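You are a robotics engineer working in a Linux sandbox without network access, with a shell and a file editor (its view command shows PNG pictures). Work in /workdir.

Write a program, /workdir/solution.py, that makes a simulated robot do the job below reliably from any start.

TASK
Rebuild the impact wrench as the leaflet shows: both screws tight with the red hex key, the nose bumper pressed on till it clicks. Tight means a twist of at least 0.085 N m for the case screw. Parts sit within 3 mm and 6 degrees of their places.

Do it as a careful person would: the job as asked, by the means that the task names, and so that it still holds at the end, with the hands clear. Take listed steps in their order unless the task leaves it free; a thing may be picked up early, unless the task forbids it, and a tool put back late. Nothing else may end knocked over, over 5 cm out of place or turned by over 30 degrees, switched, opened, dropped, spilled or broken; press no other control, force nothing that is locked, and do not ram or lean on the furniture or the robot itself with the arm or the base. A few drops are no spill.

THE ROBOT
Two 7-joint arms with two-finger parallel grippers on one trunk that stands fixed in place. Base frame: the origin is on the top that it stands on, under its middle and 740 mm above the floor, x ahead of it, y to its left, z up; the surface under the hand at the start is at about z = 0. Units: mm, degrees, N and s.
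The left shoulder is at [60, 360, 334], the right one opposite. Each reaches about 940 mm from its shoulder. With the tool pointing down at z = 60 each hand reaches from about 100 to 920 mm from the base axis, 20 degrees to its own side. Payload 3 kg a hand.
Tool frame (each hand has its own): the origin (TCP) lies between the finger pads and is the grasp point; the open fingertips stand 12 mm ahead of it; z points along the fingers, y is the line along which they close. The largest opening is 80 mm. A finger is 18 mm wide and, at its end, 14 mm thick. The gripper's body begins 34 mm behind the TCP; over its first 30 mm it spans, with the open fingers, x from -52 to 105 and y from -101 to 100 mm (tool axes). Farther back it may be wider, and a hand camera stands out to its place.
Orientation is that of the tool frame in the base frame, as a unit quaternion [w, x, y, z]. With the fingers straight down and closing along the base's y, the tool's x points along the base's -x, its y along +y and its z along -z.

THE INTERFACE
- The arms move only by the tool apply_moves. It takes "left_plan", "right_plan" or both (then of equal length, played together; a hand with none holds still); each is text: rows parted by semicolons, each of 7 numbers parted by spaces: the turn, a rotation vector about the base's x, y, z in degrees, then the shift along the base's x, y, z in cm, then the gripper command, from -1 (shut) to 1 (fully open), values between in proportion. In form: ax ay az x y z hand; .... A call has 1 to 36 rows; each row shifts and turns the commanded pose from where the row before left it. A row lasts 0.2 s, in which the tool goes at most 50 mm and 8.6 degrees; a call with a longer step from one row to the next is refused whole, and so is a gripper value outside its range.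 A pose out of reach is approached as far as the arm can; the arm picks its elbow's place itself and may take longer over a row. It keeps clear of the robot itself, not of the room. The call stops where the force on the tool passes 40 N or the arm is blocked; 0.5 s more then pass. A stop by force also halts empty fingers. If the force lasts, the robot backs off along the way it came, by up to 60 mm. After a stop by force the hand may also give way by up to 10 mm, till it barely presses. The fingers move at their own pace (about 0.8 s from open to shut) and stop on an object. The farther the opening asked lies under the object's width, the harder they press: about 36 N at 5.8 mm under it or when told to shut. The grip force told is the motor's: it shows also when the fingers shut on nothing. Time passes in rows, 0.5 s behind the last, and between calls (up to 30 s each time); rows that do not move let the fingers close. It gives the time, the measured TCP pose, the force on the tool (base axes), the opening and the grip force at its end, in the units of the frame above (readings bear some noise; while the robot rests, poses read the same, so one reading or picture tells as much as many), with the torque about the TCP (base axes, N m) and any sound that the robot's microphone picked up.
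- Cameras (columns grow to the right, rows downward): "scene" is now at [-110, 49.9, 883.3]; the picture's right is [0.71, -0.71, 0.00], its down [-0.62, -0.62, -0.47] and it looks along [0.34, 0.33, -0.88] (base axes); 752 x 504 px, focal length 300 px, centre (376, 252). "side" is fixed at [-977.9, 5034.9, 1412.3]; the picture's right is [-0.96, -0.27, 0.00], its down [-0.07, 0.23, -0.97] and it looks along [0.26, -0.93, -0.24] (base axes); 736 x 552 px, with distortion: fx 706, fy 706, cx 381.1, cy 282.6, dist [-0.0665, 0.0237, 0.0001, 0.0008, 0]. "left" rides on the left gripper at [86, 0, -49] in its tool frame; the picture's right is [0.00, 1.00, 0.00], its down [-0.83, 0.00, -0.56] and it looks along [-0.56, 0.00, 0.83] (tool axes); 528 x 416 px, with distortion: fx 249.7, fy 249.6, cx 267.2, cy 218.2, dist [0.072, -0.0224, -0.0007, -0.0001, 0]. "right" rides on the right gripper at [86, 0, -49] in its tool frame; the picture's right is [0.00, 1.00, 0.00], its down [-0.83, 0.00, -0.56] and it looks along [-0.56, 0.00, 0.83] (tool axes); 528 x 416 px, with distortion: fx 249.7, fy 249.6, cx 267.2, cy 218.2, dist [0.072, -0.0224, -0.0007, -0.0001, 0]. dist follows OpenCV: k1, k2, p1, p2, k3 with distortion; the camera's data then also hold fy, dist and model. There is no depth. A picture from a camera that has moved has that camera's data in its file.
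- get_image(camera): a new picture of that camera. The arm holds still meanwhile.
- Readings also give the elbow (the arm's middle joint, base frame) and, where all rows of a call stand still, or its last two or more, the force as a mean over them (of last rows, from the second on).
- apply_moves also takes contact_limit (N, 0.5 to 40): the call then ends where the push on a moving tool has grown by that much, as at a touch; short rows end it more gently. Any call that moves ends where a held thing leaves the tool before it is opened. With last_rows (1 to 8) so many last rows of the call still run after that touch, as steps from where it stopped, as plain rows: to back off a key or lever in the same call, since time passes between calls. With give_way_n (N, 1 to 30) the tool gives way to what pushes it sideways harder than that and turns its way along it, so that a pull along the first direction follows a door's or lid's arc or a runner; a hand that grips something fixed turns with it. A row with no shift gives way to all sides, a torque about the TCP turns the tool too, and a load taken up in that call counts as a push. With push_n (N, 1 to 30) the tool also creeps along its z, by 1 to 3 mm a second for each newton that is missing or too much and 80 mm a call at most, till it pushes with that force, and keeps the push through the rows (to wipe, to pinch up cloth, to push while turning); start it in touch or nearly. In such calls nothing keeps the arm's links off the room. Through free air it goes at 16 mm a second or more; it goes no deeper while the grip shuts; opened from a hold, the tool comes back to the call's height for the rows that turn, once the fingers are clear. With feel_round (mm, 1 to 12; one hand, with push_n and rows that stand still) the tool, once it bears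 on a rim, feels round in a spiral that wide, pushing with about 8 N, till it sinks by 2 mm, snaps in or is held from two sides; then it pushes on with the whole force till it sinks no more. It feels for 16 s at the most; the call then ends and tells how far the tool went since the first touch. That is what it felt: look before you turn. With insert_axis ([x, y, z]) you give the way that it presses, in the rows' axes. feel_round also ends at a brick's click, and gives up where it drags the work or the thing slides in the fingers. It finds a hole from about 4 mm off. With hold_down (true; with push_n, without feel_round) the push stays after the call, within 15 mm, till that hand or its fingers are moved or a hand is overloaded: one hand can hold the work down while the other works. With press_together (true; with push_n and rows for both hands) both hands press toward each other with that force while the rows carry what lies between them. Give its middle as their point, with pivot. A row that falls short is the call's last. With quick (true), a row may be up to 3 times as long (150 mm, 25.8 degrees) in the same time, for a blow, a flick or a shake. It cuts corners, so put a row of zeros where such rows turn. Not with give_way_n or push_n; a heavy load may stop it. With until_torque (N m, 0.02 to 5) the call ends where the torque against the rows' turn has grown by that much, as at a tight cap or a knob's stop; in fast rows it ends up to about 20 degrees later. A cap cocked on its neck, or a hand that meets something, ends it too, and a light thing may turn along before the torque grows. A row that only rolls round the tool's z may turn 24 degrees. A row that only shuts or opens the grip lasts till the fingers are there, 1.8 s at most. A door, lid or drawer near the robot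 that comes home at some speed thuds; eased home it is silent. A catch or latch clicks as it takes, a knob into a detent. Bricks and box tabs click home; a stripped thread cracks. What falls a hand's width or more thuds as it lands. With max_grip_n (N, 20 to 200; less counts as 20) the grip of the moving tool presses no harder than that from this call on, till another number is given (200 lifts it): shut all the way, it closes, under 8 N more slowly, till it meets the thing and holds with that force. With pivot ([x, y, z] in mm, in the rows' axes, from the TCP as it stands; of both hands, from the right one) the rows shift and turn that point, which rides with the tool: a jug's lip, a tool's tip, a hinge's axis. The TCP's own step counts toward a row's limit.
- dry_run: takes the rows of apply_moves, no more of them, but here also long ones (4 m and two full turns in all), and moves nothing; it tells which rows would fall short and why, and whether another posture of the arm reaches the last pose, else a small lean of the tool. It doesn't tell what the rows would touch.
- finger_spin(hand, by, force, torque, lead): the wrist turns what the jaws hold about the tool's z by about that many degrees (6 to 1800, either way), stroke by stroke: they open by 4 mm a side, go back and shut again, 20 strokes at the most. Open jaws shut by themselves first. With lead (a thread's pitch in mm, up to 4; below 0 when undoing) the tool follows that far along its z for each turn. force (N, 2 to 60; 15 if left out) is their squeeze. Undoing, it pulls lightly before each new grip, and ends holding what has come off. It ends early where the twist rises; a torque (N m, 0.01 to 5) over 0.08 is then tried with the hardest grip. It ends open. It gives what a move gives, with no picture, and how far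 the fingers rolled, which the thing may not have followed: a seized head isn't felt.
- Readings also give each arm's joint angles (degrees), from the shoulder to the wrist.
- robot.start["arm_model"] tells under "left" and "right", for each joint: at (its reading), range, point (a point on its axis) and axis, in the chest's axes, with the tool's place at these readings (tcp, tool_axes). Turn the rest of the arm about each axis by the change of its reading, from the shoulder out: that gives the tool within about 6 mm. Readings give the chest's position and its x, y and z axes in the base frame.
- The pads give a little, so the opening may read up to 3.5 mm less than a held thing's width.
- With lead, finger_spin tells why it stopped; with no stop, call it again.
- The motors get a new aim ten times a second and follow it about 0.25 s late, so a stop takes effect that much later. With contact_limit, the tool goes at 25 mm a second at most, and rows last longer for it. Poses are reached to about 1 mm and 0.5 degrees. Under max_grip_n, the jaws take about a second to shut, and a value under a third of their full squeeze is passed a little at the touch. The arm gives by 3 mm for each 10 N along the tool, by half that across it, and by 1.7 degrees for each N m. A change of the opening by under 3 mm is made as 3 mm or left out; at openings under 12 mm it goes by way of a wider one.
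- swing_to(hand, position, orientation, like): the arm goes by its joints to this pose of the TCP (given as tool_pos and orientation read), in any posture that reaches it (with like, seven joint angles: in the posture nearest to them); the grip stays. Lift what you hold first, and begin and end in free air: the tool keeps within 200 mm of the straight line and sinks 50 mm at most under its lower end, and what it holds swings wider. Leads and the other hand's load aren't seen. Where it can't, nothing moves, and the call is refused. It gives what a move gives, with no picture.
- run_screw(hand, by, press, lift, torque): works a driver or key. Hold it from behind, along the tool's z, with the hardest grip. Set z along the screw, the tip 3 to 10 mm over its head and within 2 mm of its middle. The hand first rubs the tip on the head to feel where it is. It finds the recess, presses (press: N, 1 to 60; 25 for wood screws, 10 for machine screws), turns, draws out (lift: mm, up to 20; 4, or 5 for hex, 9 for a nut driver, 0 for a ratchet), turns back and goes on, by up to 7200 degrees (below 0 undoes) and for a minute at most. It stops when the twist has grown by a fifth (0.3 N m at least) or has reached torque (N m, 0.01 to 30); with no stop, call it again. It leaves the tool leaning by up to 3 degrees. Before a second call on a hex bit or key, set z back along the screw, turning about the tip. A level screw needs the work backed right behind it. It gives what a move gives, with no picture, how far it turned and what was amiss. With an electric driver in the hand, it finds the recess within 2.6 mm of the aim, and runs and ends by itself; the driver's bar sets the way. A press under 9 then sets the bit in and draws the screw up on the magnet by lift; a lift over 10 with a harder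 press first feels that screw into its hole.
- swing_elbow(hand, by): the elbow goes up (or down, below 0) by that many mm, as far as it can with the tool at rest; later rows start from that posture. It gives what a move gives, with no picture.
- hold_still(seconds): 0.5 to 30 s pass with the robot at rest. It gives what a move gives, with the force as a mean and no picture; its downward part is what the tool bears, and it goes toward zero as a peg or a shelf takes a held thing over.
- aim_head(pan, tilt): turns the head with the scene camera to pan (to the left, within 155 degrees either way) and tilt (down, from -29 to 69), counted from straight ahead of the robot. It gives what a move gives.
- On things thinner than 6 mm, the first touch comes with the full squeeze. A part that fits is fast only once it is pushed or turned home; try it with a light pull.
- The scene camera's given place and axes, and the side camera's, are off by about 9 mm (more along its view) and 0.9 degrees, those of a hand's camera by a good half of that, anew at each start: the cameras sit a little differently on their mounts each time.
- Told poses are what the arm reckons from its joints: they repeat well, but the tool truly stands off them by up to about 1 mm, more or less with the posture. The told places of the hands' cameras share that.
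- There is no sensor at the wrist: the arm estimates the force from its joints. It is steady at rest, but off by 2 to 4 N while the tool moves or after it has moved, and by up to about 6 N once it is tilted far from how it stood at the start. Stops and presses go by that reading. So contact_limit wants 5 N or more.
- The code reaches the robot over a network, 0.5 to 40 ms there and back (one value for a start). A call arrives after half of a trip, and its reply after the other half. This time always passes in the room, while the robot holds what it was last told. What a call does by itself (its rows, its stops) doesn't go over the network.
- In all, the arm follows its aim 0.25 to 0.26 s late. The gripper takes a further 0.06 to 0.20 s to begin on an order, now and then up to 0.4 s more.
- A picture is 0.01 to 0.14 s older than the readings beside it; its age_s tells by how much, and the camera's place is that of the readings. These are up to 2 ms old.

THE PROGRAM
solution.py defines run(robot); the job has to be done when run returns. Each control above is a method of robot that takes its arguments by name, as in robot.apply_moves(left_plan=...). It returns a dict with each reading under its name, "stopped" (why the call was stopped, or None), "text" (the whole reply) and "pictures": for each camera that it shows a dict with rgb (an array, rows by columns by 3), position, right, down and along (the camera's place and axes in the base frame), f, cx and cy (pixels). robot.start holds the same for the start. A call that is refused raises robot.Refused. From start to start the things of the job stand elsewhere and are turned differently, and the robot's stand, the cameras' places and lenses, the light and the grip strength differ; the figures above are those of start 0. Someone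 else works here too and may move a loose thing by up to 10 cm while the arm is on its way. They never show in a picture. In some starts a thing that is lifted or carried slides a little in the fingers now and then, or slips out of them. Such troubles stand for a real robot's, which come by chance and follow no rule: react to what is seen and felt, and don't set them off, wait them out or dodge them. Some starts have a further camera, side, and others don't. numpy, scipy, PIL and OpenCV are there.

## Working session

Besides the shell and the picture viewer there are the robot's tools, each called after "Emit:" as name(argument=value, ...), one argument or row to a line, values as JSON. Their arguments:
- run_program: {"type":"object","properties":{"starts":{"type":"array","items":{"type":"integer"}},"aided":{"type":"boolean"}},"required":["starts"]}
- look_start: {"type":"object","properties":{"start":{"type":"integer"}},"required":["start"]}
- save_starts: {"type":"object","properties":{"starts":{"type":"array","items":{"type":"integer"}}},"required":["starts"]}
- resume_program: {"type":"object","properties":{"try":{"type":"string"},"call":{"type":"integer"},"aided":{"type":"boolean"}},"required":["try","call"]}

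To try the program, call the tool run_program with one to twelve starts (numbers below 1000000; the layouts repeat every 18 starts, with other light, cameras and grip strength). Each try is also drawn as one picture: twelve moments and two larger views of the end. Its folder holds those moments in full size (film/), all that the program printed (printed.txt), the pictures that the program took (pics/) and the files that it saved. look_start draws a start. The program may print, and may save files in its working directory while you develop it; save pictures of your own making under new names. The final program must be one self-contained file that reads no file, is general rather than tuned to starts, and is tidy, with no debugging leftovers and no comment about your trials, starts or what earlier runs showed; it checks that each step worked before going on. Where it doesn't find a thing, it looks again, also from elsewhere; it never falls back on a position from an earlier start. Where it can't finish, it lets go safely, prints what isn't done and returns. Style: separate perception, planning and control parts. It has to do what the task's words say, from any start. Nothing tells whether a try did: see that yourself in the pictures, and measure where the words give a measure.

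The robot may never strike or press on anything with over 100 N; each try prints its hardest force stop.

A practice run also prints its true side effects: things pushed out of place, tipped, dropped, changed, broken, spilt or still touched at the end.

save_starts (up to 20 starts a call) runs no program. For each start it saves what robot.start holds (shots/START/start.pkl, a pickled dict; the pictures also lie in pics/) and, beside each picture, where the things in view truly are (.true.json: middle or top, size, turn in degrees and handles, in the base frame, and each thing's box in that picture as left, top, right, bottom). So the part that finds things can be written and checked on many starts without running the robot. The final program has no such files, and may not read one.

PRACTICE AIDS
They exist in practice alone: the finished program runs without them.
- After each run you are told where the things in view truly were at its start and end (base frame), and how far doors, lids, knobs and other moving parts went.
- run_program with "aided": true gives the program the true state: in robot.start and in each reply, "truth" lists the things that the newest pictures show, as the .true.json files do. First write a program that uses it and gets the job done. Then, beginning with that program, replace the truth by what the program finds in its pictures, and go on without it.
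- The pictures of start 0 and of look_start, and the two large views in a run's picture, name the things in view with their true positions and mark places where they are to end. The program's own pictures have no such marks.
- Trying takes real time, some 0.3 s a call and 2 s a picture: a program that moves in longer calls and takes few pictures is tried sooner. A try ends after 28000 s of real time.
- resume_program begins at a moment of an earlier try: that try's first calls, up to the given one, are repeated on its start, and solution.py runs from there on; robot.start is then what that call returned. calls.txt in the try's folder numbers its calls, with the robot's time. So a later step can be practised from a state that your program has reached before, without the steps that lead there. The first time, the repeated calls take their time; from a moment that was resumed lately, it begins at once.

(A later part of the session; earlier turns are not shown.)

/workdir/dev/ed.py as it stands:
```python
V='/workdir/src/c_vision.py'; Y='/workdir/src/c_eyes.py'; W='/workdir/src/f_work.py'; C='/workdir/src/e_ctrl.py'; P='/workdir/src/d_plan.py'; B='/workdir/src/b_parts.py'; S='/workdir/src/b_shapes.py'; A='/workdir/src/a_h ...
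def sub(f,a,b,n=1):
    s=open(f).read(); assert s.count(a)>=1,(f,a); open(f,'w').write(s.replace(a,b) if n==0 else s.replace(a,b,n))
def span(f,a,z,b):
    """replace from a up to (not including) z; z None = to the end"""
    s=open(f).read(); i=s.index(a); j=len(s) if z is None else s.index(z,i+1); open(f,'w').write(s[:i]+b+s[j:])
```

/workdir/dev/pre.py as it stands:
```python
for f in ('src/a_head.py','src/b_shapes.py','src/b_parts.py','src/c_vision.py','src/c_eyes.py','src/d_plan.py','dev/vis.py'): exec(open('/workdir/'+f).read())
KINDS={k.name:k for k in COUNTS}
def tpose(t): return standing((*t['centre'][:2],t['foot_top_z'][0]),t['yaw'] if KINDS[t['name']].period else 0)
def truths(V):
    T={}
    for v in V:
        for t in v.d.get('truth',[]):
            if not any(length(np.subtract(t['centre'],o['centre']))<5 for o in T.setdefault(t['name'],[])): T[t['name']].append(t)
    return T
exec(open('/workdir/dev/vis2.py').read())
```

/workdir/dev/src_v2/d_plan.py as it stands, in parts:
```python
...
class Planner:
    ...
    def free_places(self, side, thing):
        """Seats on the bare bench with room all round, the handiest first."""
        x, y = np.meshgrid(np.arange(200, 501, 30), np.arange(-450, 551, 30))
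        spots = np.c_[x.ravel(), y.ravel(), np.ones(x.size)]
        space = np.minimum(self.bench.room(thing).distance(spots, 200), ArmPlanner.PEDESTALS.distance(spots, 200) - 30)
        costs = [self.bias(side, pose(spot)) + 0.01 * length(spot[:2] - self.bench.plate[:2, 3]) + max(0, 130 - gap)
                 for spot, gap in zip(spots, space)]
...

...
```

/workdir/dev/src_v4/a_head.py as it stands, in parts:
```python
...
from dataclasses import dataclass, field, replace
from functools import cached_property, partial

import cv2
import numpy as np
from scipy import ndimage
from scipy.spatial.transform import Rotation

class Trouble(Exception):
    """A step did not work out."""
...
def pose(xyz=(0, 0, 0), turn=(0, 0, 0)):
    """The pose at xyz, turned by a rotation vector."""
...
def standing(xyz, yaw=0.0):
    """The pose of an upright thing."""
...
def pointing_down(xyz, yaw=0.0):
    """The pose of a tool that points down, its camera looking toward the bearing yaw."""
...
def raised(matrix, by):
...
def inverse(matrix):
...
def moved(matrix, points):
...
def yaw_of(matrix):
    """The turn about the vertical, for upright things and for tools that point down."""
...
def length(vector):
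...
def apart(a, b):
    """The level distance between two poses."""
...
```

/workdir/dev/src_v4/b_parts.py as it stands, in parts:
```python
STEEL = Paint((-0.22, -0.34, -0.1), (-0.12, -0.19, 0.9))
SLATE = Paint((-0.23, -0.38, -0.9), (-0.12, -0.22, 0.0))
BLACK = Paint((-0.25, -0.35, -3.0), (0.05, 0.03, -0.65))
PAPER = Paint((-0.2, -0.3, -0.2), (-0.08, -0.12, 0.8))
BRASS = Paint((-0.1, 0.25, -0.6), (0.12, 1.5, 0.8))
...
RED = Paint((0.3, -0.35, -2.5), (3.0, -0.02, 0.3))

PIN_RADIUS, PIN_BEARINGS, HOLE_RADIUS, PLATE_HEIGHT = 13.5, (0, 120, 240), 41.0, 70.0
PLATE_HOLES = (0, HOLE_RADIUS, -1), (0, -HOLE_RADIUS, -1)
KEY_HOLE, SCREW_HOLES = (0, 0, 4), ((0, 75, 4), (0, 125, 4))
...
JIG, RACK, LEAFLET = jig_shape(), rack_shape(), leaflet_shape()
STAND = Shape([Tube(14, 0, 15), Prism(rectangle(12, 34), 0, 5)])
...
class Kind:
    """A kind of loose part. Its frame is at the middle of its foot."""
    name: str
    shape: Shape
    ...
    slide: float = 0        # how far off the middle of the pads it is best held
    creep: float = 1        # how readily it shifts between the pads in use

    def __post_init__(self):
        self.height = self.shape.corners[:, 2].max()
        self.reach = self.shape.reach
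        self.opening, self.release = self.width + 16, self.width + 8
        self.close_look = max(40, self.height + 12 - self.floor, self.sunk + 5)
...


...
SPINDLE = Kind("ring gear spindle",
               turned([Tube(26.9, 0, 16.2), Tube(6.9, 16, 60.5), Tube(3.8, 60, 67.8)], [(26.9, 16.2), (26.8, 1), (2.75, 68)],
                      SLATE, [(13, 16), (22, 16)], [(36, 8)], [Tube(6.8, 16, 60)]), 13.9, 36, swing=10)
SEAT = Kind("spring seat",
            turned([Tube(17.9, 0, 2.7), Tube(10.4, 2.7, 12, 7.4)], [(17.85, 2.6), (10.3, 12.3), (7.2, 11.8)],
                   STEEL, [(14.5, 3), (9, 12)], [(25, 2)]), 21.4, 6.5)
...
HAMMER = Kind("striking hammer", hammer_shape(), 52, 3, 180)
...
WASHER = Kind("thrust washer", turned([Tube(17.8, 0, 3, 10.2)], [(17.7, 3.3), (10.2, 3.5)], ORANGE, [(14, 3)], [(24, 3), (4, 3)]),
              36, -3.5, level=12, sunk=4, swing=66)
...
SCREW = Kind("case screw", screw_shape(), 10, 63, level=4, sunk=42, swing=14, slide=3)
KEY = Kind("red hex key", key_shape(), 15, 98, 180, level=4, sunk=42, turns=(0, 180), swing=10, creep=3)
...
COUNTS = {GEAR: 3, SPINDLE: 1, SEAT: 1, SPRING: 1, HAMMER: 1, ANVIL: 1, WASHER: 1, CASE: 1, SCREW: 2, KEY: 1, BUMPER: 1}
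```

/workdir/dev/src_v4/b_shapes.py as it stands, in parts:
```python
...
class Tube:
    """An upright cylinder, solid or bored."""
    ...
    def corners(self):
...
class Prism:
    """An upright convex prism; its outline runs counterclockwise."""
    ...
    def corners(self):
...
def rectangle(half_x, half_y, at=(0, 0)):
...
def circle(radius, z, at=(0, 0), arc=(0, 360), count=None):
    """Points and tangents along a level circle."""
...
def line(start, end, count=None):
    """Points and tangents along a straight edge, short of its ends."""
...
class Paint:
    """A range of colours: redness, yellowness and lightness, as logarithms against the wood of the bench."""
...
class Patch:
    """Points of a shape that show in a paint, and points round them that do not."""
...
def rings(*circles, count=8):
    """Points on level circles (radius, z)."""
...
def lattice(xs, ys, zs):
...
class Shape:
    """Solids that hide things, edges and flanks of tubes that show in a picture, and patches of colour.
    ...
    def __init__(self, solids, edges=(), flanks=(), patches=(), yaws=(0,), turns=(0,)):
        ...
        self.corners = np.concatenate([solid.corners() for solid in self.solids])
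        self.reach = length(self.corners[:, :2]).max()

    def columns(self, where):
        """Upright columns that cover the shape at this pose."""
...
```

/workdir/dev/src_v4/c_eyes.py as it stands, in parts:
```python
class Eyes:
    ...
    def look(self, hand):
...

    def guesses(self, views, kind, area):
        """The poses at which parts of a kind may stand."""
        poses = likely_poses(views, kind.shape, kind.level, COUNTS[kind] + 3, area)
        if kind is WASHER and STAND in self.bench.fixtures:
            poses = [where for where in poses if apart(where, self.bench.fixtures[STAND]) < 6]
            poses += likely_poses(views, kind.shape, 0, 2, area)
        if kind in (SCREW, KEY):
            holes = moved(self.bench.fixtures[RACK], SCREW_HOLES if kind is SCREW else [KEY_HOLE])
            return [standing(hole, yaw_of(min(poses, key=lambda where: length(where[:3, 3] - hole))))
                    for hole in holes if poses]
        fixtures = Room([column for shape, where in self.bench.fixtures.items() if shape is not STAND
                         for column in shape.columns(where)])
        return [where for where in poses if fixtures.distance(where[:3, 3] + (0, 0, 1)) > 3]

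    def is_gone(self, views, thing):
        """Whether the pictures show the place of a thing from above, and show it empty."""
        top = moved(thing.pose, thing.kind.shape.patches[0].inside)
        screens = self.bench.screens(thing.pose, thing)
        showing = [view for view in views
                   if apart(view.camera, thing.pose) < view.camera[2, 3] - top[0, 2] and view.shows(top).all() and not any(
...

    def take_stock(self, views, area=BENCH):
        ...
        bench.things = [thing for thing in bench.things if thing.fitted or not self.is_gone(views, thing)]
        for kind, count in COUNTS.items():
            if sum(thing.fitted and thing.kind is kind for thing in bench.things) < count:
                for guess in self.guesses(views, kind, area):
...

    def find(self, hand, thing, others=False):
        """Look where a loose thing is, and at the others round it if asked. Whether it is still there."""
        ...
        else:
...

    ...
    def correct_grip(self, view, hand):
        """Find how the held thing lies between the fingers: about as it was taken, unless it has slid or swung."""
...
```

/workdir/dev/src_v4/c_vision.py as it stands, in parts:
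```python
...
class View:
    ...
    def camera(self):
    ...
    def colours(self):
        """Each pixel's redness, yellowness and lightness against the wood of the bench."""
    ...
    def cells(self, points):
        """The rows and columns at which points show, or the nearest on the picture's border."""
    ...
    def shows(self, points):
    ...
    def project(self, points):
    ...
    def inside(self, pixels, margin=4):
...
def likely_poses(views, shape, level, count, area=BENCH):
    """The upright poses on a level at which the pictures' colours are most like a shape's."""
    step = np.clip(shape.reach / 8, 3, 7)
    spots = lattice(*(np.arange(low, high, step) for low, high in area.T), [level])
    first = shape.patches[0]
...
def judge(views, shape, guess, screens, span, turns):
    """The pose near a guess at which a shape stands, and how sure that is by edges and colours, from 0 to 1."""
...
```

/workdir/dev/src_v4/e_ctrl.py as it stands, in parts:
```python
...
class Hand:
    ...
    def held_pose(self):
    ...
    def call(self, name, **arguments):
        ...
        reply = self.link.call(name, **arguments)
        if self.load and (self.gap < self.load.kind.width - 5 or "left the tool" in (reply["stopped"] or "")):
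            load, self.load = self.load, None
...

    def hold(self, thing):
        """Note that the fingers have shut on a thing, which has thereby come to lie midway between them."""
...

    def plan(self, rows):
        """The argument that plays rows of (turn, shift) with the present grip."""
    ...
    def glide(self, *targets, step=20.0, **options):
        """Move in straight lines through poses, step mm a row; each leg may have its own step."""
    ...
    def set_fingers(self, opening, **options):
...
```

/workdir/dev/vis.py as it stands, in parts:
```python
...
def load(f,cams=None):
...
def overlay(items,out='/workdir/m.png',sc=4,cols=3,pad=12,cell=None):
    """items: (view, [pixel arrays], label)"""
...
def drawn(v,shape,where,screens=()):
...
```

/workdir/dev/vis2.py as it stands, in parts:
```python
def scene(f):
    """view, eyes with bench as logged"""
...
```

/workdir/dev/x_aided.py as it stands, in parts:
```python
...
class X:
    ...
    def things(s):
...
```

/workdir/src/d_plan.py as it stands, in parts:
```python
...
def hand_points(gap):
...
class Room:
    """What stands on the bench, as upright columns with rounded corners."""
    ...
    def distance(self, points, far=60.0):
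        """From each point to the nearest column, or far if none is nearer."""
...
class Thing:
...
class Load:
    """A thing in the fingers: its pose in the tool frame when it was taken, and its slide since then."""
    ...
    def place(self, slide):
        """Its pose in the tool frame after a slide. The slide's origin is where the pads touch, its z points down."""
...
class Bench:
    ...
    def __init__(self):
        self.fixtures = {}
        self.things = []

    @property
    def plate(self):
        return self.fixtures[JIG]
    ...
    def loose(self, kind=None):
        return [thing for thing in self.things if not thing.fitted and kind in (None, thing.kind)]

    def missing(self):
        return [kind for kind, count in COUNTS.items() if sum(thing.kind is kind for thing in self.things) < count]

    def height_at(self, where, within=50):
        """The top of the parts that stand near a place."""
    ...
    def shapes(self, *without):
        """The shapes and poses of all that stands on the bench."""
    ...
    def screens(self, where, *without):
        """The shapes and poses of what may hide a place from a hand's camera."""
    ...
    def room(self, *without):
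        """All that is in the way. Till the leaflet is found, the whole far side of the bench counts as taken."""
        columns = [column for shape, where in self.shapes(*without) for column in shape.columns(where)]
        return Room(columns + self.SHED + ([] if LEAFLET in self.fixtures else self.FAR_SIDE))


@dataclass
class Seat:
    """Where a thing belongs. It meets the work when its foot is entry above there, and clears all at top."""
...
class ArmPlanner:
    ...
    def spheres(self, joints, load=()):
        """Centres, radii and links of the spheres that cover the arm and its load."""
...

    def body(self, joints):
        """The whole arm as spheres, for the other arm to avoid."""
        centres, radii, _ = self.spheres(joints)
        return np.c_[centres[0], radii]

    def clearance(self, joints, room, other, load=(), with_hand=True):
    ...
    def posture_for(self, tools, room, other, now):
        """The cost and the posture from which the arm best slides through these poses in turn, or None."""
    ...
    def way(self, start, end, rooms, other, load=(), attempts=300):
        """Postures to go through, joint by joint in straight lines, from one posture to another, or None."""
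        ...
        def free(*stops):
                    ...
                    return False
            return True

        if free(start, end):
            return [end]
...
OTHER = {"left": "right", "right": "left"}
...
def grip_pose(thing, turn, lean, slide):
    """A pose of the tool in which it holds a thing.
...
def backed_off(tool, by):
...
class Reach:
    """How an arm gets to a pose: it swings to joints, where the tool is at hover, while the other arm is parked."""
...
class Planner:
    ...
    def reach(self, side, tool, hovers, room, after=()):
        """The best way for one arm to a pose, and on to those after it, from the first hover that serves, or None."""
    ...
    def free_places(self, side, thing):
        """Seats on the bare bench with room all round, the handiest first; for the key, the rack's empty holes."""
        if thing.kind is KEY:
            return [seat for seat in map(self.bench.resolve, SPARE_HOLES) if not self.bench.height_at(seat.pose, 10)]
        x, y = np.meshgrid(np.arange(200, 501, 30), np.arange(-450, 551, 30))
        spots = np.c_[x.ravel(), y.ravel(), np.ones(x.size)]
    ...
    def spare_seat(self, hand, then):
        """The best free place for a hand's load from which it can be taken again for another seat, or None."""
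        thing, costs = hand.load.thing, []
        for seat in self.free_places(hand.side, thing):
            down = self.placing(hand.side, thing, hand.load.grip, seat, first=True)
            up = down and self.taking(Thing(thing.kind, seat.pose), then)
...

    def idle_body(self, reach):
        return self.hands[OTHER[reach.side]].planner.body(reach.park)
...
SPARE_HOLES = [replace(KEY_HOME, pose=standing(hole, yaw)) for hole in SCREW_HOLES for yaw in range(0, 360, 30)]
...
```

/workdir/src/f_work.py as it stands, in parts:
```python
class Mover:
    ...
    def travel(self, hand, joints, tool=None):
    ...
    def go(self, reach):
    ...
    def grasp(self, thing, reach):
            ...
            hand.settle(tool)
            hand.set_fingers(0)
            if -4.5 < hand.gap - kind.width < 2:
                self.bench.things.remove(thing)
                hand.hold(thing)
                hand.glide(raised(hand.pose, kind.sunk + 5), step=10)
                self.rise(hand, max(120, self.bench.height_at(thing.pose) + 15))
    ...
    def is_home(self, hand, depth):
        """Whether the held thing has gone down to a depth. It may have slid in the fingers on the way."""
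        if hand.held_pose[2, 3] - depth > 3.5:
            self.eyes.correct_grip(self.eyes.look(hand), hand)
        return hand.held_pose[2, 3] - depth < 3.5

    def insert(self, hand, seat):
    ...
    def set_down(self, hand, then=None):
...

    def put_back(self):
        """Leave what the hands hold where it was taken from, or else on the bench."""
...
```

View /workdir/m.png

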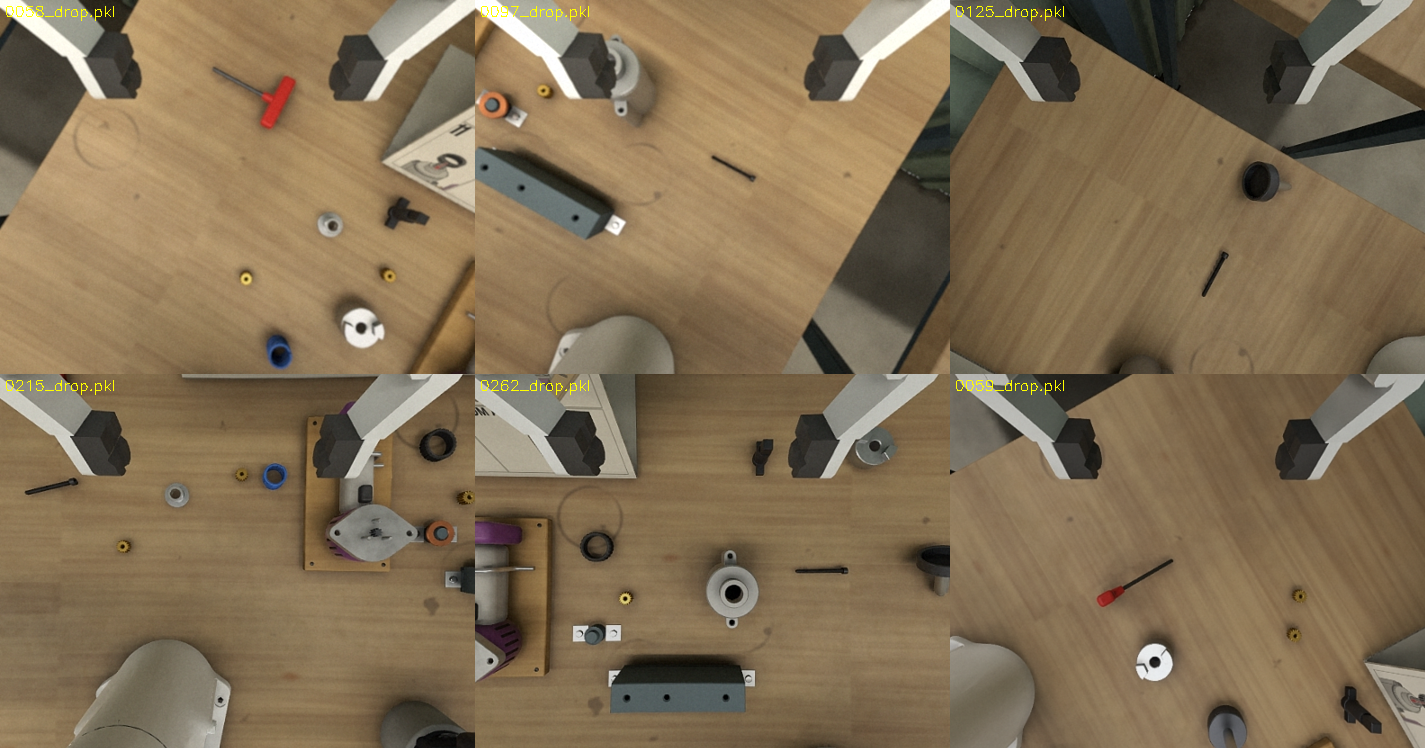

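```bash
cd /workdir && cat > /tmp/e.py <<'E'
exec(open('/workdir/dev/ed.py').read())
# ---- shapes
sub(S,'''        self.reach = length(self.corners[:, :2]).max()
''','''        self.reach = length(self.corners[:, :2]).max()
        self.step = np.clip(self.reach / 8, 3, 7)
''')
open(S,'a').write('''

class Fallen(Shape):
    """A shape that has tipped over toward x, and rests on the bench. Its frame is under a point given in the shape's."""

    def __init__(self, shape, tilt, roll, point, patches, edges=(), flanks=(), turns=(-4, -2, 0, 2, 4)):
        attitude = pose(turn=(0, tilt, 0)) @ standing((0, 0, 0), roll) @ pose(np.negative(point))
        self.rest = raised(attitude, -moved(attitude, shape.corners)[:, 2].min())
        self.whole = Shape(shape.solids, [*shape.curves, *edges], [*shape.flanks, *flanks])
        bounds = [(corners.min(0), corners.max(0)) for corners in (moved(self.rest, solid.corners()) for solid in shape.solids)]
        boxes = [Prism(rectangle(*(high - low)[:2] / 2, (low + high)[:2] / 2), low[2], high[2]) for low, high in bounds]
        patches = [Patch(patch.paint, moved(self.rest, patch.inside), moved(self.rest, patch.outside)) for patch in patches]
        super().__init__(boxes, self.whole.curves, [], patches, *((range(0, 360, 4), turns) if tilt < 180 else ()))
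        self.step = 3

    def hides(self, points, eye):
        return self.whole.hides(moved(inverse(self.rest), points), moved(inverse(self.rest), eye))

    def edges(self, eye):
        points, tangents = self.whole.edges(moved(inverse(self.rest), eye))
        return moved(self.rest, points), tangents @ self.rest[:3, :3].T
''')
sub(V,'''    step = np.clip(shape.reach / 8, 3, 7)
    spots = lattice(*(np.arange(low, high, step) for''','''    spots = lattice(*(np.arange(low, high, shape.step) for''')
sub(B,'''    creep: float = 1        # how readily it shifts between the pads in use

    def __post_init__(self):
''','''    creep: float = 1        # how readily it shifts between the pads in use
    part: "Kind" = None     # for a part that has fallen over, its kind when it is upright

    def __post_init__(self):
        self.part = self.part or self
''')
open(B,'a').write('''

def fallen_kinds():
    """The ways in which parts come to rest, other than upright, from which they can be righted."""
    def kind(part, width, floor, *how, **more):
        shape = Fallen(part.shape, *how, **more)
        lying = len(shape.yaws) > 1
        return Kind(f"fallen {part.name}", shape, width, floor, 360 * lying, turns=(0,) * lying, part=part)

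    screw = Patch(BLACK, lattice([0], [0], [36, 3, 14, 25, 47, 58, 69]),
                  np.r_[lattice([0], [-9, 9], [10, 35, 60]), lattice([0], [0], [-7, 79])])
    handle = [edge for y in (7.3, -7.3) for edge in (line((-33, y, 100.4), (33, y, 100.4)),)]
    flat = [Patch(BLACK, lattice([0], [0], [70, 15, 35, 55, 85]), lattice([-9, 9], [0], [20, 50, 80])),
            Patch(RED, lattice([0, -15, 15, -32, 32], [0], [107]), lattice([-30, 0, 30], [0], [92, 122]))]
    propped = [Patch(RED, lattice([-27, -34, -15, 0, 15], [0], [107]), lattice([-34], [-25, 25], [107])),
               Patch(BLACK, lattice([0], [0], [10, 25, 40, 55]), lattice([0], [-9, 9], [15, 45]))]
    spindle = Patch(SLATE, np.r_[lattice([0, -15], [0, -18, 18], [8]), lattice([0], [0], [45, 58])],
                    np.r_[lattice([0], [-35, 35], [8]), lattice([0], [-15, 15], [55])])
    hammer = Patch(STEEL, rings((12, 0), (21, 0)), rings((35, 8)))
    seat = Patch(STEEL, rings((10, 0), (15, 0)), rings((25, 0)))
    return [kind(SCREW, 6, 0.7, 88.3, 0, (0, 0, 36), [screw], turns=(-3, 0, 3, 177, 180, 183)),
            kind(KEY, 6, 1, 90, 90, (0, 0, 70), flat, handle),
            kind(KEY, 15, 60, 69.5, 0, (-27, 0, 107), propped, handle),
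            kind(SPINDLE, 54, 14, 115, 0, (0, 0, 8), [spindle], flanks=[Tube(26.9, 0, 16)]),
            kind(HAMMER, 52, 13, 180, 0, (0, 0, 0), [hammer], [circle(7.4, 0)]),
            kind(SEAT, 36, 4, 180, 0, (0, 0, 0), [seat], [circle(17.85, 0), circle(7.4, 0)])]


FALLEN = fallen_kinds()
''')
sub(B,'handle = [edge for y in (7.3, -7.3) for edge in (line((-33, y, 100.4), (33, y, 100.4)),)]','handle = [line((-33, y, 100.4), (33, y, 100.4)) for y in (7.3, -7.3)]')
E
python3 /tmp/e.py; cat > dev/t50.py <<'E'
exec(open('/workdir/dev/pre.py').read())
items=[]
for f,ks in (('035_start58/0058',(1,2)),('035_start56/0059',(1,2)),('035_start58/0097',(0,)),('035_start58/0125',(0,3)),('035_start56/0099',(0,)),('035_start58/0262',(0,3))):
    v,E,H=scene('/workdir/runs/'+f+'*')
    for k in ks:
        kind=FALLEN[k]; t0=time.time()
        G=likely_poses([v],kind.shape,0,4)
        R=sorted([judge([v],kind.shape,g,[],5,kind.shape.turns) for g in G],key=lambda r:-r[1])
        print(f,k,'%.1fs'%(time.time()-t0),[(moved(w@kind.shape.rest,(0,0,kind.part.height/2)).round(),round(yaw_of(w)),round(m,2)) for w,m in R][:3],[(t['centre'],t['yaw']) for t in v.d['truth'] if t['name']==kind.part.name and t['tilt']>20])
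        if R: items.append((v,drawn(v,kind.shape,R[0][0]),'%s %d %.2f'%(f[-4:],k,R[0][1])))
overlay(items,cell=300,cols=5)
E
python3 dev/t50.py 2>&1 | sed 's/array//g; s/np.float64//g' | cut -c1-260
```

```text
035_start58/0058 1 0.3s [(([506., 563.,   7.]), -87, (0.26)), (([647., 347.,   7.]), 1, (0.1)), (([292., 167.,   7.]), -175, (0.06))] [([506.0, 559.0, 8.0], -177.0)]
035_start58/0058 2 0.1s [(([501., 552.,  23.]), -95, (0.15)), (([477., 304.,  23.]), 18, (0.02))] [([506.0, 559.0, 8.0], -177.0)]
035_start56/0059 1 0.3s [(([343., 389.,   7.]), -180, (0.14)), (([337., 132.,   7.]), 67, (0.1)), (([595.,  98.,   7.]), 143, (0.07))] [([334.0, 391.0, 23.0], 180.0)]
035_start56/0059 2 0.1s [(([333., 389.,  23.]), -180, (0.77)), (([578.,  75.,  23.]), 126, (0.05))] [([334.0, 391.0, 23.0], 180.0)]
035_start58/0097 0 0.3s [(([ 383., -353.,    4.]), -88, (0.64)), (([ 253., -169.,    4.]), 90, (0.3)), (([ 253., -124.,    4.]), 89, (0.3))] [([384.0, -352.0, 4.0], -6.0), ([351.0, 525.0, 4.0], 7.0)]
035_start58/0125 0 0.2s [(([ 384., -352.,    4.]), -88, (0.78)), (([629., -81.,   4.]), -1, (0.27)), (([ 137., -360.,    4.]), 80, (0.25))] [([384.0, -352.0, 4.0], -6.0)]
035_start58/0125 3 0.2s [(([ 408., -499.,   18.]), 16, (0.13)), (([ 392., -536.,   18.]), 122, (0.11)), (([ 104., -410.,   18.]), -139, (0.1))] [([381.0, -509.0, 17.0], -67.0)]
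035_start56/0099 0 0.2s [(([270., 520.,   4.]), -78, (0.92)), (([481., 443.,   4.]), -108, (0.73)), (([353., 386.,   4.]), 12, (0.53))] [([272.0, 519.0, 4.0], -170.0), ([483.0, 441.0, 4.0], -21.0)]
035_start58/0262 0 0.3s [(([ 383., -350.,    4.]), -88, (0.87)), (([ 254., -184.,    4.]), -89, (0.42)), (([ 254., -128.,    4.]), 89, (0.26))] []
035_start58/0262 3 0.2s [(([ 555., -422.,   18.]), -77, (0.28)), (([399., 124.,  18.]), 63, (0.23)), (([ 386., -209.,   18.]), -15, (0.18))] []
```

View /workdir/m.png

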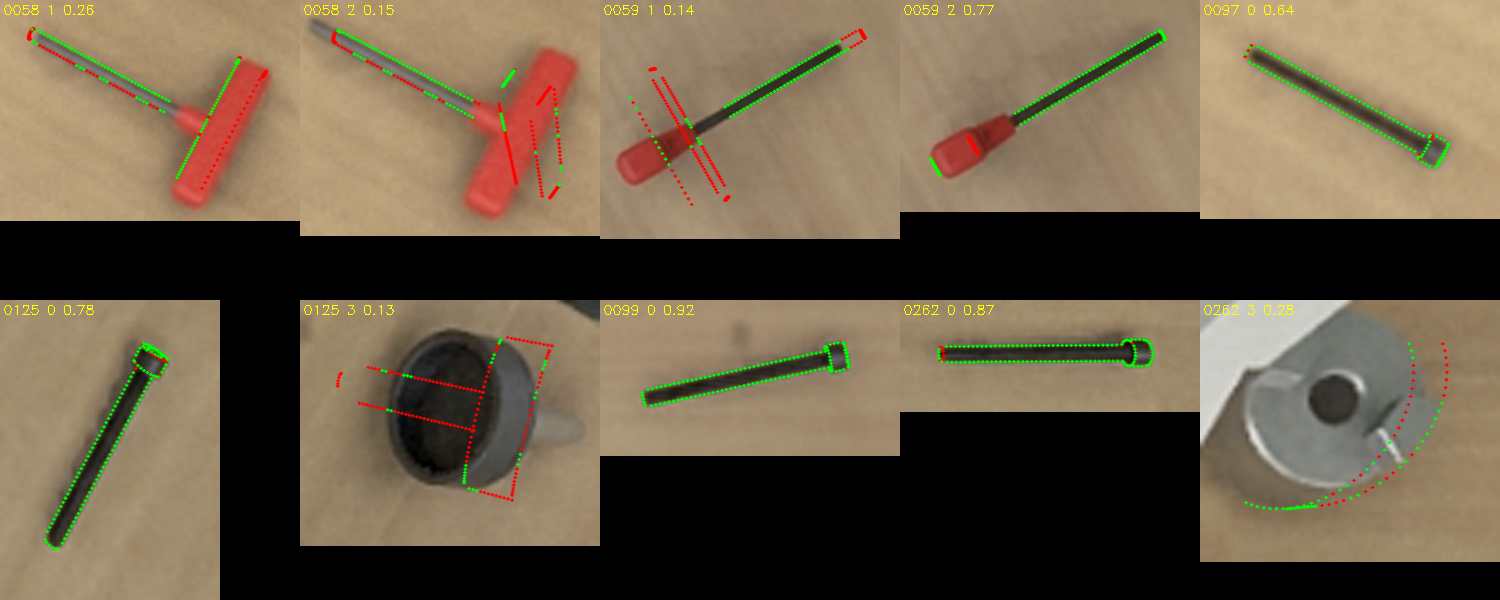

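```bash
cd /workdir && cat > dev/t51.py <<'E'
exec(open('/workdir/dev/pre.py').read())
items=[]
def col(v,P): return v.colours[v.cells(P)].round(2).tolist()
for f in sorted(glob.glob('/workdir/runs/035_start58/0*.pkl')):
    if int(f.split('/')[-1][:4])<58: continue
    v,E,H=scene(f)
    for k,c,yaw in ((1,(506,559),-87),(3,(381,-509),-157),(3,(381,-509),23)):
        kind=FALLEN[k]
        if k==3 and int(v.name[:4])<125: continue
        w=standing((0,0,0),yaw); w[:2,3]=np.array(c)-moved(w@kind.shape.rest,(0,0,58 if k==1 else 34))[:2]
        P=moved(w,kind.shape.corners)
        if v.inside(v.project(P),10).all() and v.shows(P).all() and length(v.camera[:3,3]-w[:3,3])<450:
            W=w@kind.shape.rest
            if k==1:
                print(v.name,'shaft',col(v,moved(W,lattice([0],[0],[20,60]))),'handle',col(v,moved(W,lattice([-20],[0],[107]))))
                items.append((v,[v.project(moved(W,lattice(np.arange(-38,39,2),[0],[98,116]))),v.project(moved(W,lattice([0],[0],[0,40,80,88])))],v.name))
            elif yaw<0 or 1:
                items.append((v,drawn(v,kind.shape,w),v.name+' %d'%yaw))
                print(v.name,yaw,col(v,moved(w,kind.shape.patches[0].inside[[0,1,4,6,7]])))
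v,E,H=scene('/workdir/runs/035_start58/0058*'); print([t for t in v.d['truth'] if 'key' in t['name']])
overlay(items[:10],cell=300,cols=5)
E
python3 dev/t51.py 2>&1 | cut -c1-300
```

```text
0058_drop shaft [[-0.12, -0.23, -0.46], [-0.12, -0.22, -0.47]] handle [[1.15, -0.12, -1.0]]
0078_drop shaft [[-0.15, -0.24, -0.28], [-0.12, -0.25, -0.4]] handle [[1.17, -0.14, -0.99]]
0125_drop -157 [[-0.13, -0.15, -1.58], [-0.11, -0.06, -1.83], [-0.12, -0.25, -0.77], [-0.12, -0.2, -0.2], [-0.09, -0.13, -0.1]]
0125_drop 23 [[0.01, -0.02, -0.0], [-0.01, -0.0, 0.05], [-0.0, -0.0, 0.05], [-0.03, -0.12, -1.66], [-0.07, -0.18, -1.67]]
0192_drop -157 [[-0.06, -0.15, -1.6], [-0.03, -0.12, -1.83], [-0.14, -0.23, -0.73], [-0.14, -0.23, -0.52], [-0.09, -0.12, -0.12]]
0192_drop 23 [[-0.0, -0.02, 0.03], [-0.0, -0.0, 0.03], [0.0, -0.02, 0.05], [-0.06, -0.18, -1.61], [-0.03, -0.14, -1.68]]
0267_all shaft [[-0.09, -0.2, -0.57], [-0.13, -0.21, -0.48]] handle [[1.14, -0.13, -0.97]]
0273_all -157 [[-0.17, -0.3, -0.38], [-0.12, -0.24, -0.73], [-0.17, -0.32, -0.43], [-0.15, -0.24, 0.25], [-0.14, -0.22, 0.17]]
0273_all 23 [[0.02, 0.01, -0.07], [0.03, 0.04, 0.01], [-0.05, -0.07, -0.61], [-0.1, -0.19, -0.39], [-0.15, -0.28, -0.58]]
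0293_slant shaft [[-0.09, -0.21, -0.35], [-0.12, -0.22, -0.23]] handle [[1.22, -0.08, -1.12]]
0306_slant -157 [[-0.13, -0.27, -0.83], [-0.11, -0.24, -0.79], [-0.19, -0.3, -0.53], [-0.16, -0.24, 0.18], [-0.14, -0.22, 0.1]]
0306_slant 23 [[0.02, -0.0, -0.04], [-0.09, -0.16, -0.75], [-0.11, -0.16, -0.68], [-0.12, -0.21, -0.62], [-0.12, -0.29, -0.75]]
[{'name': 'red hex key', 'centre': [506.0, 559.0, 8.0], 'size': [78.0, 15.0, 116.0], 'yaw': -177.0, 'tilt': 90, 'foot_top_z': [0.0, 15.0]}]
```

View /workdir/m.png

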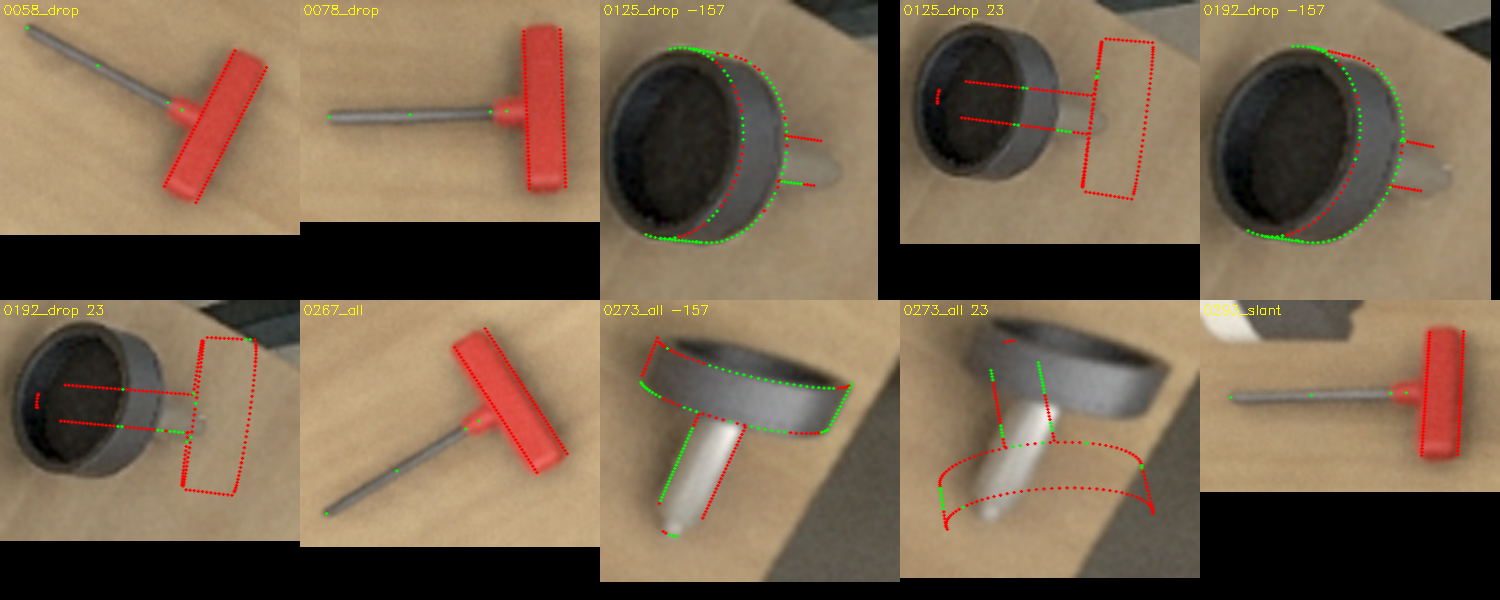

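```bash
cd /workdir && cat > /tmp/e.py <<'E'
exec(open('/workdir/dev/ed.py').read())
span(S,'class Fallen(Shape):',None,'''class Fallen(Shape):
    """A shape that has tipped over toward x and rests on the bench. Its frame is under a point of the upright shape."""

    def __init__(self, whole, tilt, roll, point, turns=(-4, -2, 0, 2, 4)):
        attitude = pose(turn=(0, tilt, 0)) @ standing((0, 0, 0), roll) @ pose(np.negative(point))
        self.whole, self.rest = whole, raised(attitude, -moved(attitude, whole.corners)[:, 2].min())
        bounds = [(corners.min(0), corners.max(0)) for corners in (moved(self.rest, solid.corners()) for solid in whole.solids)]
        boxes = [Prism(rectangle(*(high - low)[:2] / 2, (low + high)[:2] / 2), low[2], high[2]) for low, high in bounds]
        patches = [Patch(patch.paint, moved(self.rest, patch.inside), moved(self.rest, patch.outside)) for patch in whole.patches]
        super().__init__(boxes, whole.curves, [], patches, *((range(0, 360, 4), turns) if tilt < 180 else ()))
        self.step = 3

    def hides(self, points, eye):
        return self.whole.hides(moved(inverse(self.rest), points), moved(inverse(self.rest), eye))

    def edges(self, eye):
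        points, tangents = self.whole.edges(moved(inverse(self.rest), eye))
        return moved(self.rest, points), tangents @ self.rest[:3, :3].T
''')
sub(B,'''PAPER = Paint(''','''GREY = Paint((-0.25, -0.38, -3.0), (-0.04, -0.11, 0.9))
PAPER = Paint(''')
span(B,'def fallen_kinds():',None,'''def fallen(part, width, floor, shape):
    """A part as it lies after a fall. It is gripped with the camera toward its foot."""
    lying = len(shape.yaws) > 1
    return Kind(f"fallen {part.name}", shape, width, floor, 360 * lying, turns=(0,) * lying, part=part)


def fallen_screw():
    patch = Patch(BLACK, lattice([0], [0], [36, 3, 14, 25, 47, 58, 69]),
                  np.r_[lattice([0], [-9, 9], [10, 35, 60]), lattice([0], [0], [-7, 79])])
    whole = Shape(SCREW.shape.solids, SCREW.shape.curves, SCREW.shape.flanks, [patch])
    return fallen(SCREW, 6, 0.7, Fallen(whole, 88.3, 0, (0, 0, 36), (-3, 0, 3, 177, 180, 183)))


def fallen_keys():
    """The key lies flat, or is propped on one end of its handle."""
    edges = [line((-33, y, z), (33, y, z), 20) for y in (7, -7) for z in (99.8, 115)] + [circle(2.6, 0.2, count=12)]
    edges += [line((x, y, 102), (x, y, 113)) for x in (38, -38) for y in (7, -7)]
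    whole = partial(Shape, KEY.shape.solids, edges, KEY.shape.flanks)
    flat = [Patch(GREY, lattice([0], [0], [65, 10, 25, 45, 78]), lattice([-9, 9], [0], [20, 45, 70])),
            Patch(RED, lattice([0, -15, 15, -32, 32], [0], [107]), lattice([-25, 25], [0], [90, 125]))]
    propped = [Patch(RED, lattice([-27, -34, -15, 0, 15], [0], [107]), lattice([-34], [-25, 25], [107])),
               Patch(GREY, lattice([0], [0], [10, 25, 40, 55]), lattice([0], [-9, 9], [15, 45]))]
    return [fallen(KEY, 6, 1, Fallen(whole(flat), 90, 90, (0, 0, 65))),
            fallen(KEY, 15, 60, Fallen(whole(propped), 69.5, 0, (-27, 0, 107)))]


def fallen_spindle():
    solids = SPINDLE.shape.solids
    patch = Patch(GREY, np.r_[lattice([0, -18], [0, -18, 18], [8]), lattice([0], [0], [40, 50, 60])],
                  np.r_[lattice([0], [-35, 35], [8]), lattice([0], [-16, 16], [45, 60])])
    whole = Shape(solids, [circle(26.9, 16.2), circle(26.9, 0), circle(3.8, 67.8)], solids[:2], [patch])
    return fallen(SPINDLE, 54, 14, Fallen(whole, 115, 0, (0, 0, 8)))


def upside_down(part, radius, floor):
    """A steel part that shows the flat underside of its widest tube."""
    patch = Patch(STEEL, rings((10, 0), (radius - 3, 0)), rings((radius + 8, 0)))
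    whole = Shape(part.shape.solids, [circle(radius, 0), circle(7.4, 0)], part.shape.flanks, [patch])
    return fallen(part, 2 * radius, floor, Fallen(whole, 180, 0, (0, 0, 0)))


FALLEN = [fallen_screw(), *fallen_keys(), fallen_spindle(), upside_down(HAMMER, 25.8, 13), upside_down(SEAT, 17.9, 4)]
''')
# ---- eyes
span(Y,'    def guesses(self','    def is_gone','''    def guesses(self, views, kind, area):
        """The poses at which parts of a kind may stand. One that has been carried may have dropped on the jig's board."""
        bench, count = self.bench, COUNTS[kind.part] + 3
        poses = likely_poses(views, kind.shape, kind.level, count, area)
        if kind is WASHER and STAND in bench.fixtures:
            poses = [where for where in poses if apart(where, bench.fixtures[STAND]) < 6]
            poses += likely_poses(views, kind.shape, 0, 2, area)
        if kind in (SCREW, KEY):
            holes = moved(bench.fixtures[RACK], SCREW_HOLES if kind is SCREW else [KEY_HOLE, *SCREW_HOLES])
            return [standing(hole, yaw_of(min(poses, key=lambda where: length(where[:3, 3] - hole))))
                    for hole in holes if poses]
        fixtures = Room([column for shape, where in bench.fixtures.items() if shape is not STAND
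                         for column in shape.columns(where)])
        if kind.part in bench.carried:
            poses += [where for where in likely_poses(views, kind.shape, BOARD_HEIGHT, count, area)
                      if fixtures.distance(where[:3, 3] - (0, 0, 1)) < 0]
        return [where for where in poses if fixtures.distance(where[:3, 3] + (0, 0, 4)) > 3]

''')
span(Y,'        for kind, count in COUNTS.items():\n            if sum(thing.fitted','    def find(self','''        kinds = [kind for kind, count in COUNTS.items() if sum(thing.fitted and thing.kind is kind for thing in bench.things) < count]
        for kind in kinds + [kind for kind in FALLEN if kind.part in bench.carried and kind.part in bench.missing()]:
            for guess in self.guesses(views, kind, area):
                if all(apart(guess, thing.pose) > 8 for thing in bench.things):
                    found.append((*judge(views, kind.shape, guess, bench.screens(guess), 5, kind.shape.turns), kind))
        for where, merit, kind in sorted(found, key=lambda entry: -entry[1]):
            free = all(apart(where, thing.pose) > (kind.width + thing.kind.width) / 2 - 2 for thing in bench.things)
            wanted, upright = kind.part in bench.missing(), kind.part is kind
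            if free and (wanted or upright) and merit > (self.SURE if wanted and upright else 0.45):
                bench.things.append(Thing(kind, where))

''')
sub(Y,'(self.SURE if wanted and upright else 0.45)','(self.SURE if wanted and upright else 0.5)')
sub(B,'PIN_RADIUS, PIN_BEARINGS, HOLE_RADIUS, PLATE_HEIGHT = 13.5, (0, 120, 240), 41.0, 70.0','PIN_RADIUS, PIN_BEARINGS, HOLE_RADIUS, PLATE_HEIGHT, BOARD_HEIGHT = 13.5, (0, 120, 240), 41.0, 70.0, 12.0')
# ---- bench
sub(P,'''        self.things = []

''','''        self.things = []
        self.carried = set()    # the kinds that have been in the fingers, and so may have fallen

''')
sub(P,'kind in (None, thing.kind)]','kind in (None, thing.kind.part)]')
sub(P,'if sum(thing.kind is kind for thing in self.things) < count]','if sum(thing.kind.part is kind for thing in self.things) < count]')
sub(P,'''        """All that is in the way. Till the leaflet is found, the whole far side of the bench counts as taken."""
        columns = [column for shape, where in self.shapes(*without) for column in shape.columns(where)]
''','''        """All that is in the way. Till the leaflet is found, the whole far side of the bench counts as taken.

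        What the things that are left out stand on counts as a little lower, so that the fingers may come near to it.
        """
        columns = [(*column[:6], column[6] - 3 * any(abs(column[6] - thing.pose[2, 3]) < 0.6 for thing in without))
                   for shape, where in self.shapes(*without) for column in shape.columns(where)]
''')
sub(P,'''    def body(self, joints):
        """The whole arm as spheres, for the other arm to avoid."""
        centres, radii, _ = self.spheres(joints)
        return np.c_[centres[0], radii]
''','''    def body(self, joints, with_hand=True):
        """The arm as spheres, for the other arm to avoid."""
        centres, radii, owners = self.spheres(joints)
        return np.c_[centres[0], radii][with_hand | (owners < 6)]
''')
sub(P,'''        """Seats on the bare bench with room all round, the handiest first; for the key, the rack's empty holes."""
        if thing.kind is KEY:
            return [seat for seat in map(self.bench.resolve, SPARE_HOLES) if not self.bench.height_at(seat.pose, 10)]
        x, y =''','''        """Seats on the bare bench with room all round, the handiest first."""
        x, y =''')
sub(P,'''        """The best free place for a hand's load from which it can be taken again for another seat, or None."""
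        thing, costs = hand.load.thing, []
        for seat in self.free_places(hand.side, thing):
''','''        """The best place on the bench or in the rack from which a hand's load can be taken again for a seat, or None."""
        thing, costs = hand.load.thing, []
        holes = [seat for seat in map(self.bench.resolve, SPARE_HOLES) if not self.bench.height_at(seat.pose, 10)]
        for seat in holes if thing.kind in (KEY, SCREW) else self.free_places(hand.side, thing):
''')
sub(P,'''    def idle_body(self, reach):''','''    def meeting(self, giver):
        """How the other hand takes a fallen part from a hand, by its top. Gives the reaches of both, or None."""
        part, taker, room = giver.load.kind.part, self.hands[OTHER[giver.side]], self.bench.room()
        held = inverse(giver.load.kind.shape.rest) @ giver.load.grip
        giving = KDTree(moved(held, hand_points(giver.load.kind.opening)))
        grips = [grip_pose(Thing(part, np.eye(4)), turn, 0, part.slide) for turn in part.turns or range(0, 360, 15)]
        grip = max(grips, key=lambda grip: giving.query(moved(grip, hand_points(part.opening)))[0].min())
        bearing, pairs = 90 if giver.side == "left" else -90, []
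        for x, tilt, roll in product((380, 480), (20, 45, 70, 90), range(0, 360, 45)):
            tool = pointing_down((x, 0, 300), bearing) @ pose(turn=(0, -tilt, 0)) @ pose(turn=(0, 0, roll))
            offer = tool @ inverse(grip) @ held
            if offer[2, 2] > 0.2 or offer[1, 2] * bearing > 0:
                continue
            give = self.reach(giver.side, offer, [offer], room, [backed_off(offer, 90)])
            hover = backed_off(tool, 110)
            take = give and taker.planner.posture_for([hover, tool], room, giver.planner.body(give.joints, False), give.park)
            if take:
                pairs.append((give, Reach(taker.side, tool, hover, take[1], give.joints, take[0])))
        return min(pairs, key=lambda pair: pair[0].cost + pair[1].cost, default=None)

    def idle_body(self, reach):''')
sub(A,'from functools import cached_property, partial\n','from functools import cached_property, partial\nfrom itertools import product\n')
sub(A,'from scipy.spatial.transform','from scipy.spatial import KDTree\nfrom scipy.spatial.transform')
# ---- work
sub(W,'''            hand.set_fingers(0)
            if -4.5 < hand.gap - kind.width < 2:
                self.bench.things.remove(thing)
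                hand.hold(thing)
''','''            if hand.shut_on(thing):
                self.bench.things.remove(thing)
                self.bench.carried.add(kind.part)
''')
sub(W,'''                return True
            hand.set_fingers(kind.opening)
''','''                return True
''')
span(C,'    def hold(self, thing):','    def plan(self','''    def shut_on(self, thing):
        """Shut the fingers on a thing, which thereby comes to lie midway between them. Whether they hold it."""
        self.set_fingers(0)
        if not -4.5 < self.gap - thing.kind.width < 2 or self.gap < 2:
            self.set_fingers(thing.kind.opening)
            return False
        inside = inverse(self.pose) @ thing.pose
        inside[1, 3] = 0
        self.load = Load(thing, inside)
        return True

''')
sub(C,'self.gap < self.load.kind.width - 5','self.gap < max(2, self.load.kind.width - 5)')
sub(W,'''        if hand.held_pose[2, 3] - depth > 3.5:
            self.eyes.correct_grip(self.eyes.look(hand), hand)
        return hand.held_pose[2, 3] - depth < 3.5
''','''        if hand.held_pose[2, 3] - depth > 3.5:
            self.eyes.correct_grip(self.eyes.look(hand), hand)
        return -5 < hand.held_pose[2, 3] - depth < 3.5
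''')
sub(W,'''    def put_back(self):''','''    def right(self, thing):
        """Take a fallen part, pass it to the other hand, which takes it by its top, and stand it on a free place."""
        giver, part = self.take(thing), thing.kind.part
        taker, reaches = self.hands[OTHER[giver.side]], self.planner.meeting(giver)
        if reaches is None:
            raise Trouble("the hands cannot meet")
        give, take = reaches
        self.go(give)
        self.travel(taker, take.joints, take.hover)
        taker.set_fingers(part.opening)
        passed = Thing(part, giver.held_pose @ thing.kind.shape.rest)
        if taker.glide(backed_off(take.tool, 40), take.tool, step=(20, 5), contact_limit=8)["stopped"] or not taker.shut_on(passed):
            taker.glide(take.hover)
            raise Trouble(f"the {part.name} could not be passed on")
        passed.pose, giver.load = None, None
        giver.set_fingers(thing.kind.opening)
        giver.glide(backed_off(giver.pose, 90), step=10)
        self.set_down(taker)

    def put_back(self):''')
E
python3 /tmp/e.py; python3 dev/t50.py 2>&1 | sed 's/array//g; s/np.float64//g' | cut -c1-200
```

```text
035_start58/0058 1 0.5s [(([506., 559.,   7.]), -87, (0.51)), (([504., 602.,   7.]), 93, (0.14)), (([466., 290.,   7.]), -180, (0.04))] [([506.0, 559.0, 8.0], -177.0)]
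035_start58/0058 2 0.1s [(([498., 554.,  23.]), -99, (0.38)), (([477., 294.,  23.]), 29, (-0.0))] [([506.0, 559.0, 8.0], -177.0)]
035_start56/0059 1 0.7s [(([242., 655.,   7.]), -179, (0.07)), (([441., 659.,   7.]), 168, (0.07)), (([517.,  45.,   7.]), 108, (0.05))] [([334.0, 391.0, 23.0], 180.0)]
035_start56/0059 2 0.1s [(([328., 389.,  23.]), -180, (0.46)), (([578.,  74.,  23.]), 126, (0.09))] [([334.0, 391.0, 23.0], 180.0)]
035_start58/0097 0 0.3s [(([ 383., -353.,    4.]), -88, (0.64)), (([ 253., -169.,    4.]), 90, (0.3)), (([ 253., -124.,    4.]), 89, (0.3))] [([384.0, -352.0, 4.0], -6.0), ([351.0, 525.0, 4.0], 7.0)]
035_start58/0125 0 0.2s [(([ 384., -352.,    4.]), -88, (0.78)), (([629., -81.,   4.]), -1, (0.27)), (([ 137., -360.,    4.]), 80, (0.25))] [([384.0, -352.0, 4.0], -6.0)]
035_start58/0125 3 0.2s [(([ 381., -507.,   18.]), -161, (0.62)), (([628., -83.,  18.]), 76, (0.13)), (([  90., -393.,   18.]), 170, (0.13))] [([381.0, -509.0, 17.0], -67.0)]
035_start56/0099 0 0.2s [(([270., 520.,   4.]), -78, (0.92)), (([481., 443.,   4.]), -108, (0.73)), (([353., 386.,   4.]), 12, (0.53))] [([272.0, 519.0, 4.0], -170.0), ([483.0, 441.0, 4.0], -21.0)]
035_start58/0262 0 0.3s [(([ 383., -350.,    4.]), -88, (0.87)), (([ 254., -184.,    4.]), -89, (0.42)), (([ 254., -128.,    4.]), 89, (0.26))] []
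035_start58/0262 3 0.5s [(([402., 122.,  18.]), 57, (0.28)), (([323., 119.,  18.]), 131, (0.26)), (([265., 115.,  18.]), 39, (0.16))] []
```

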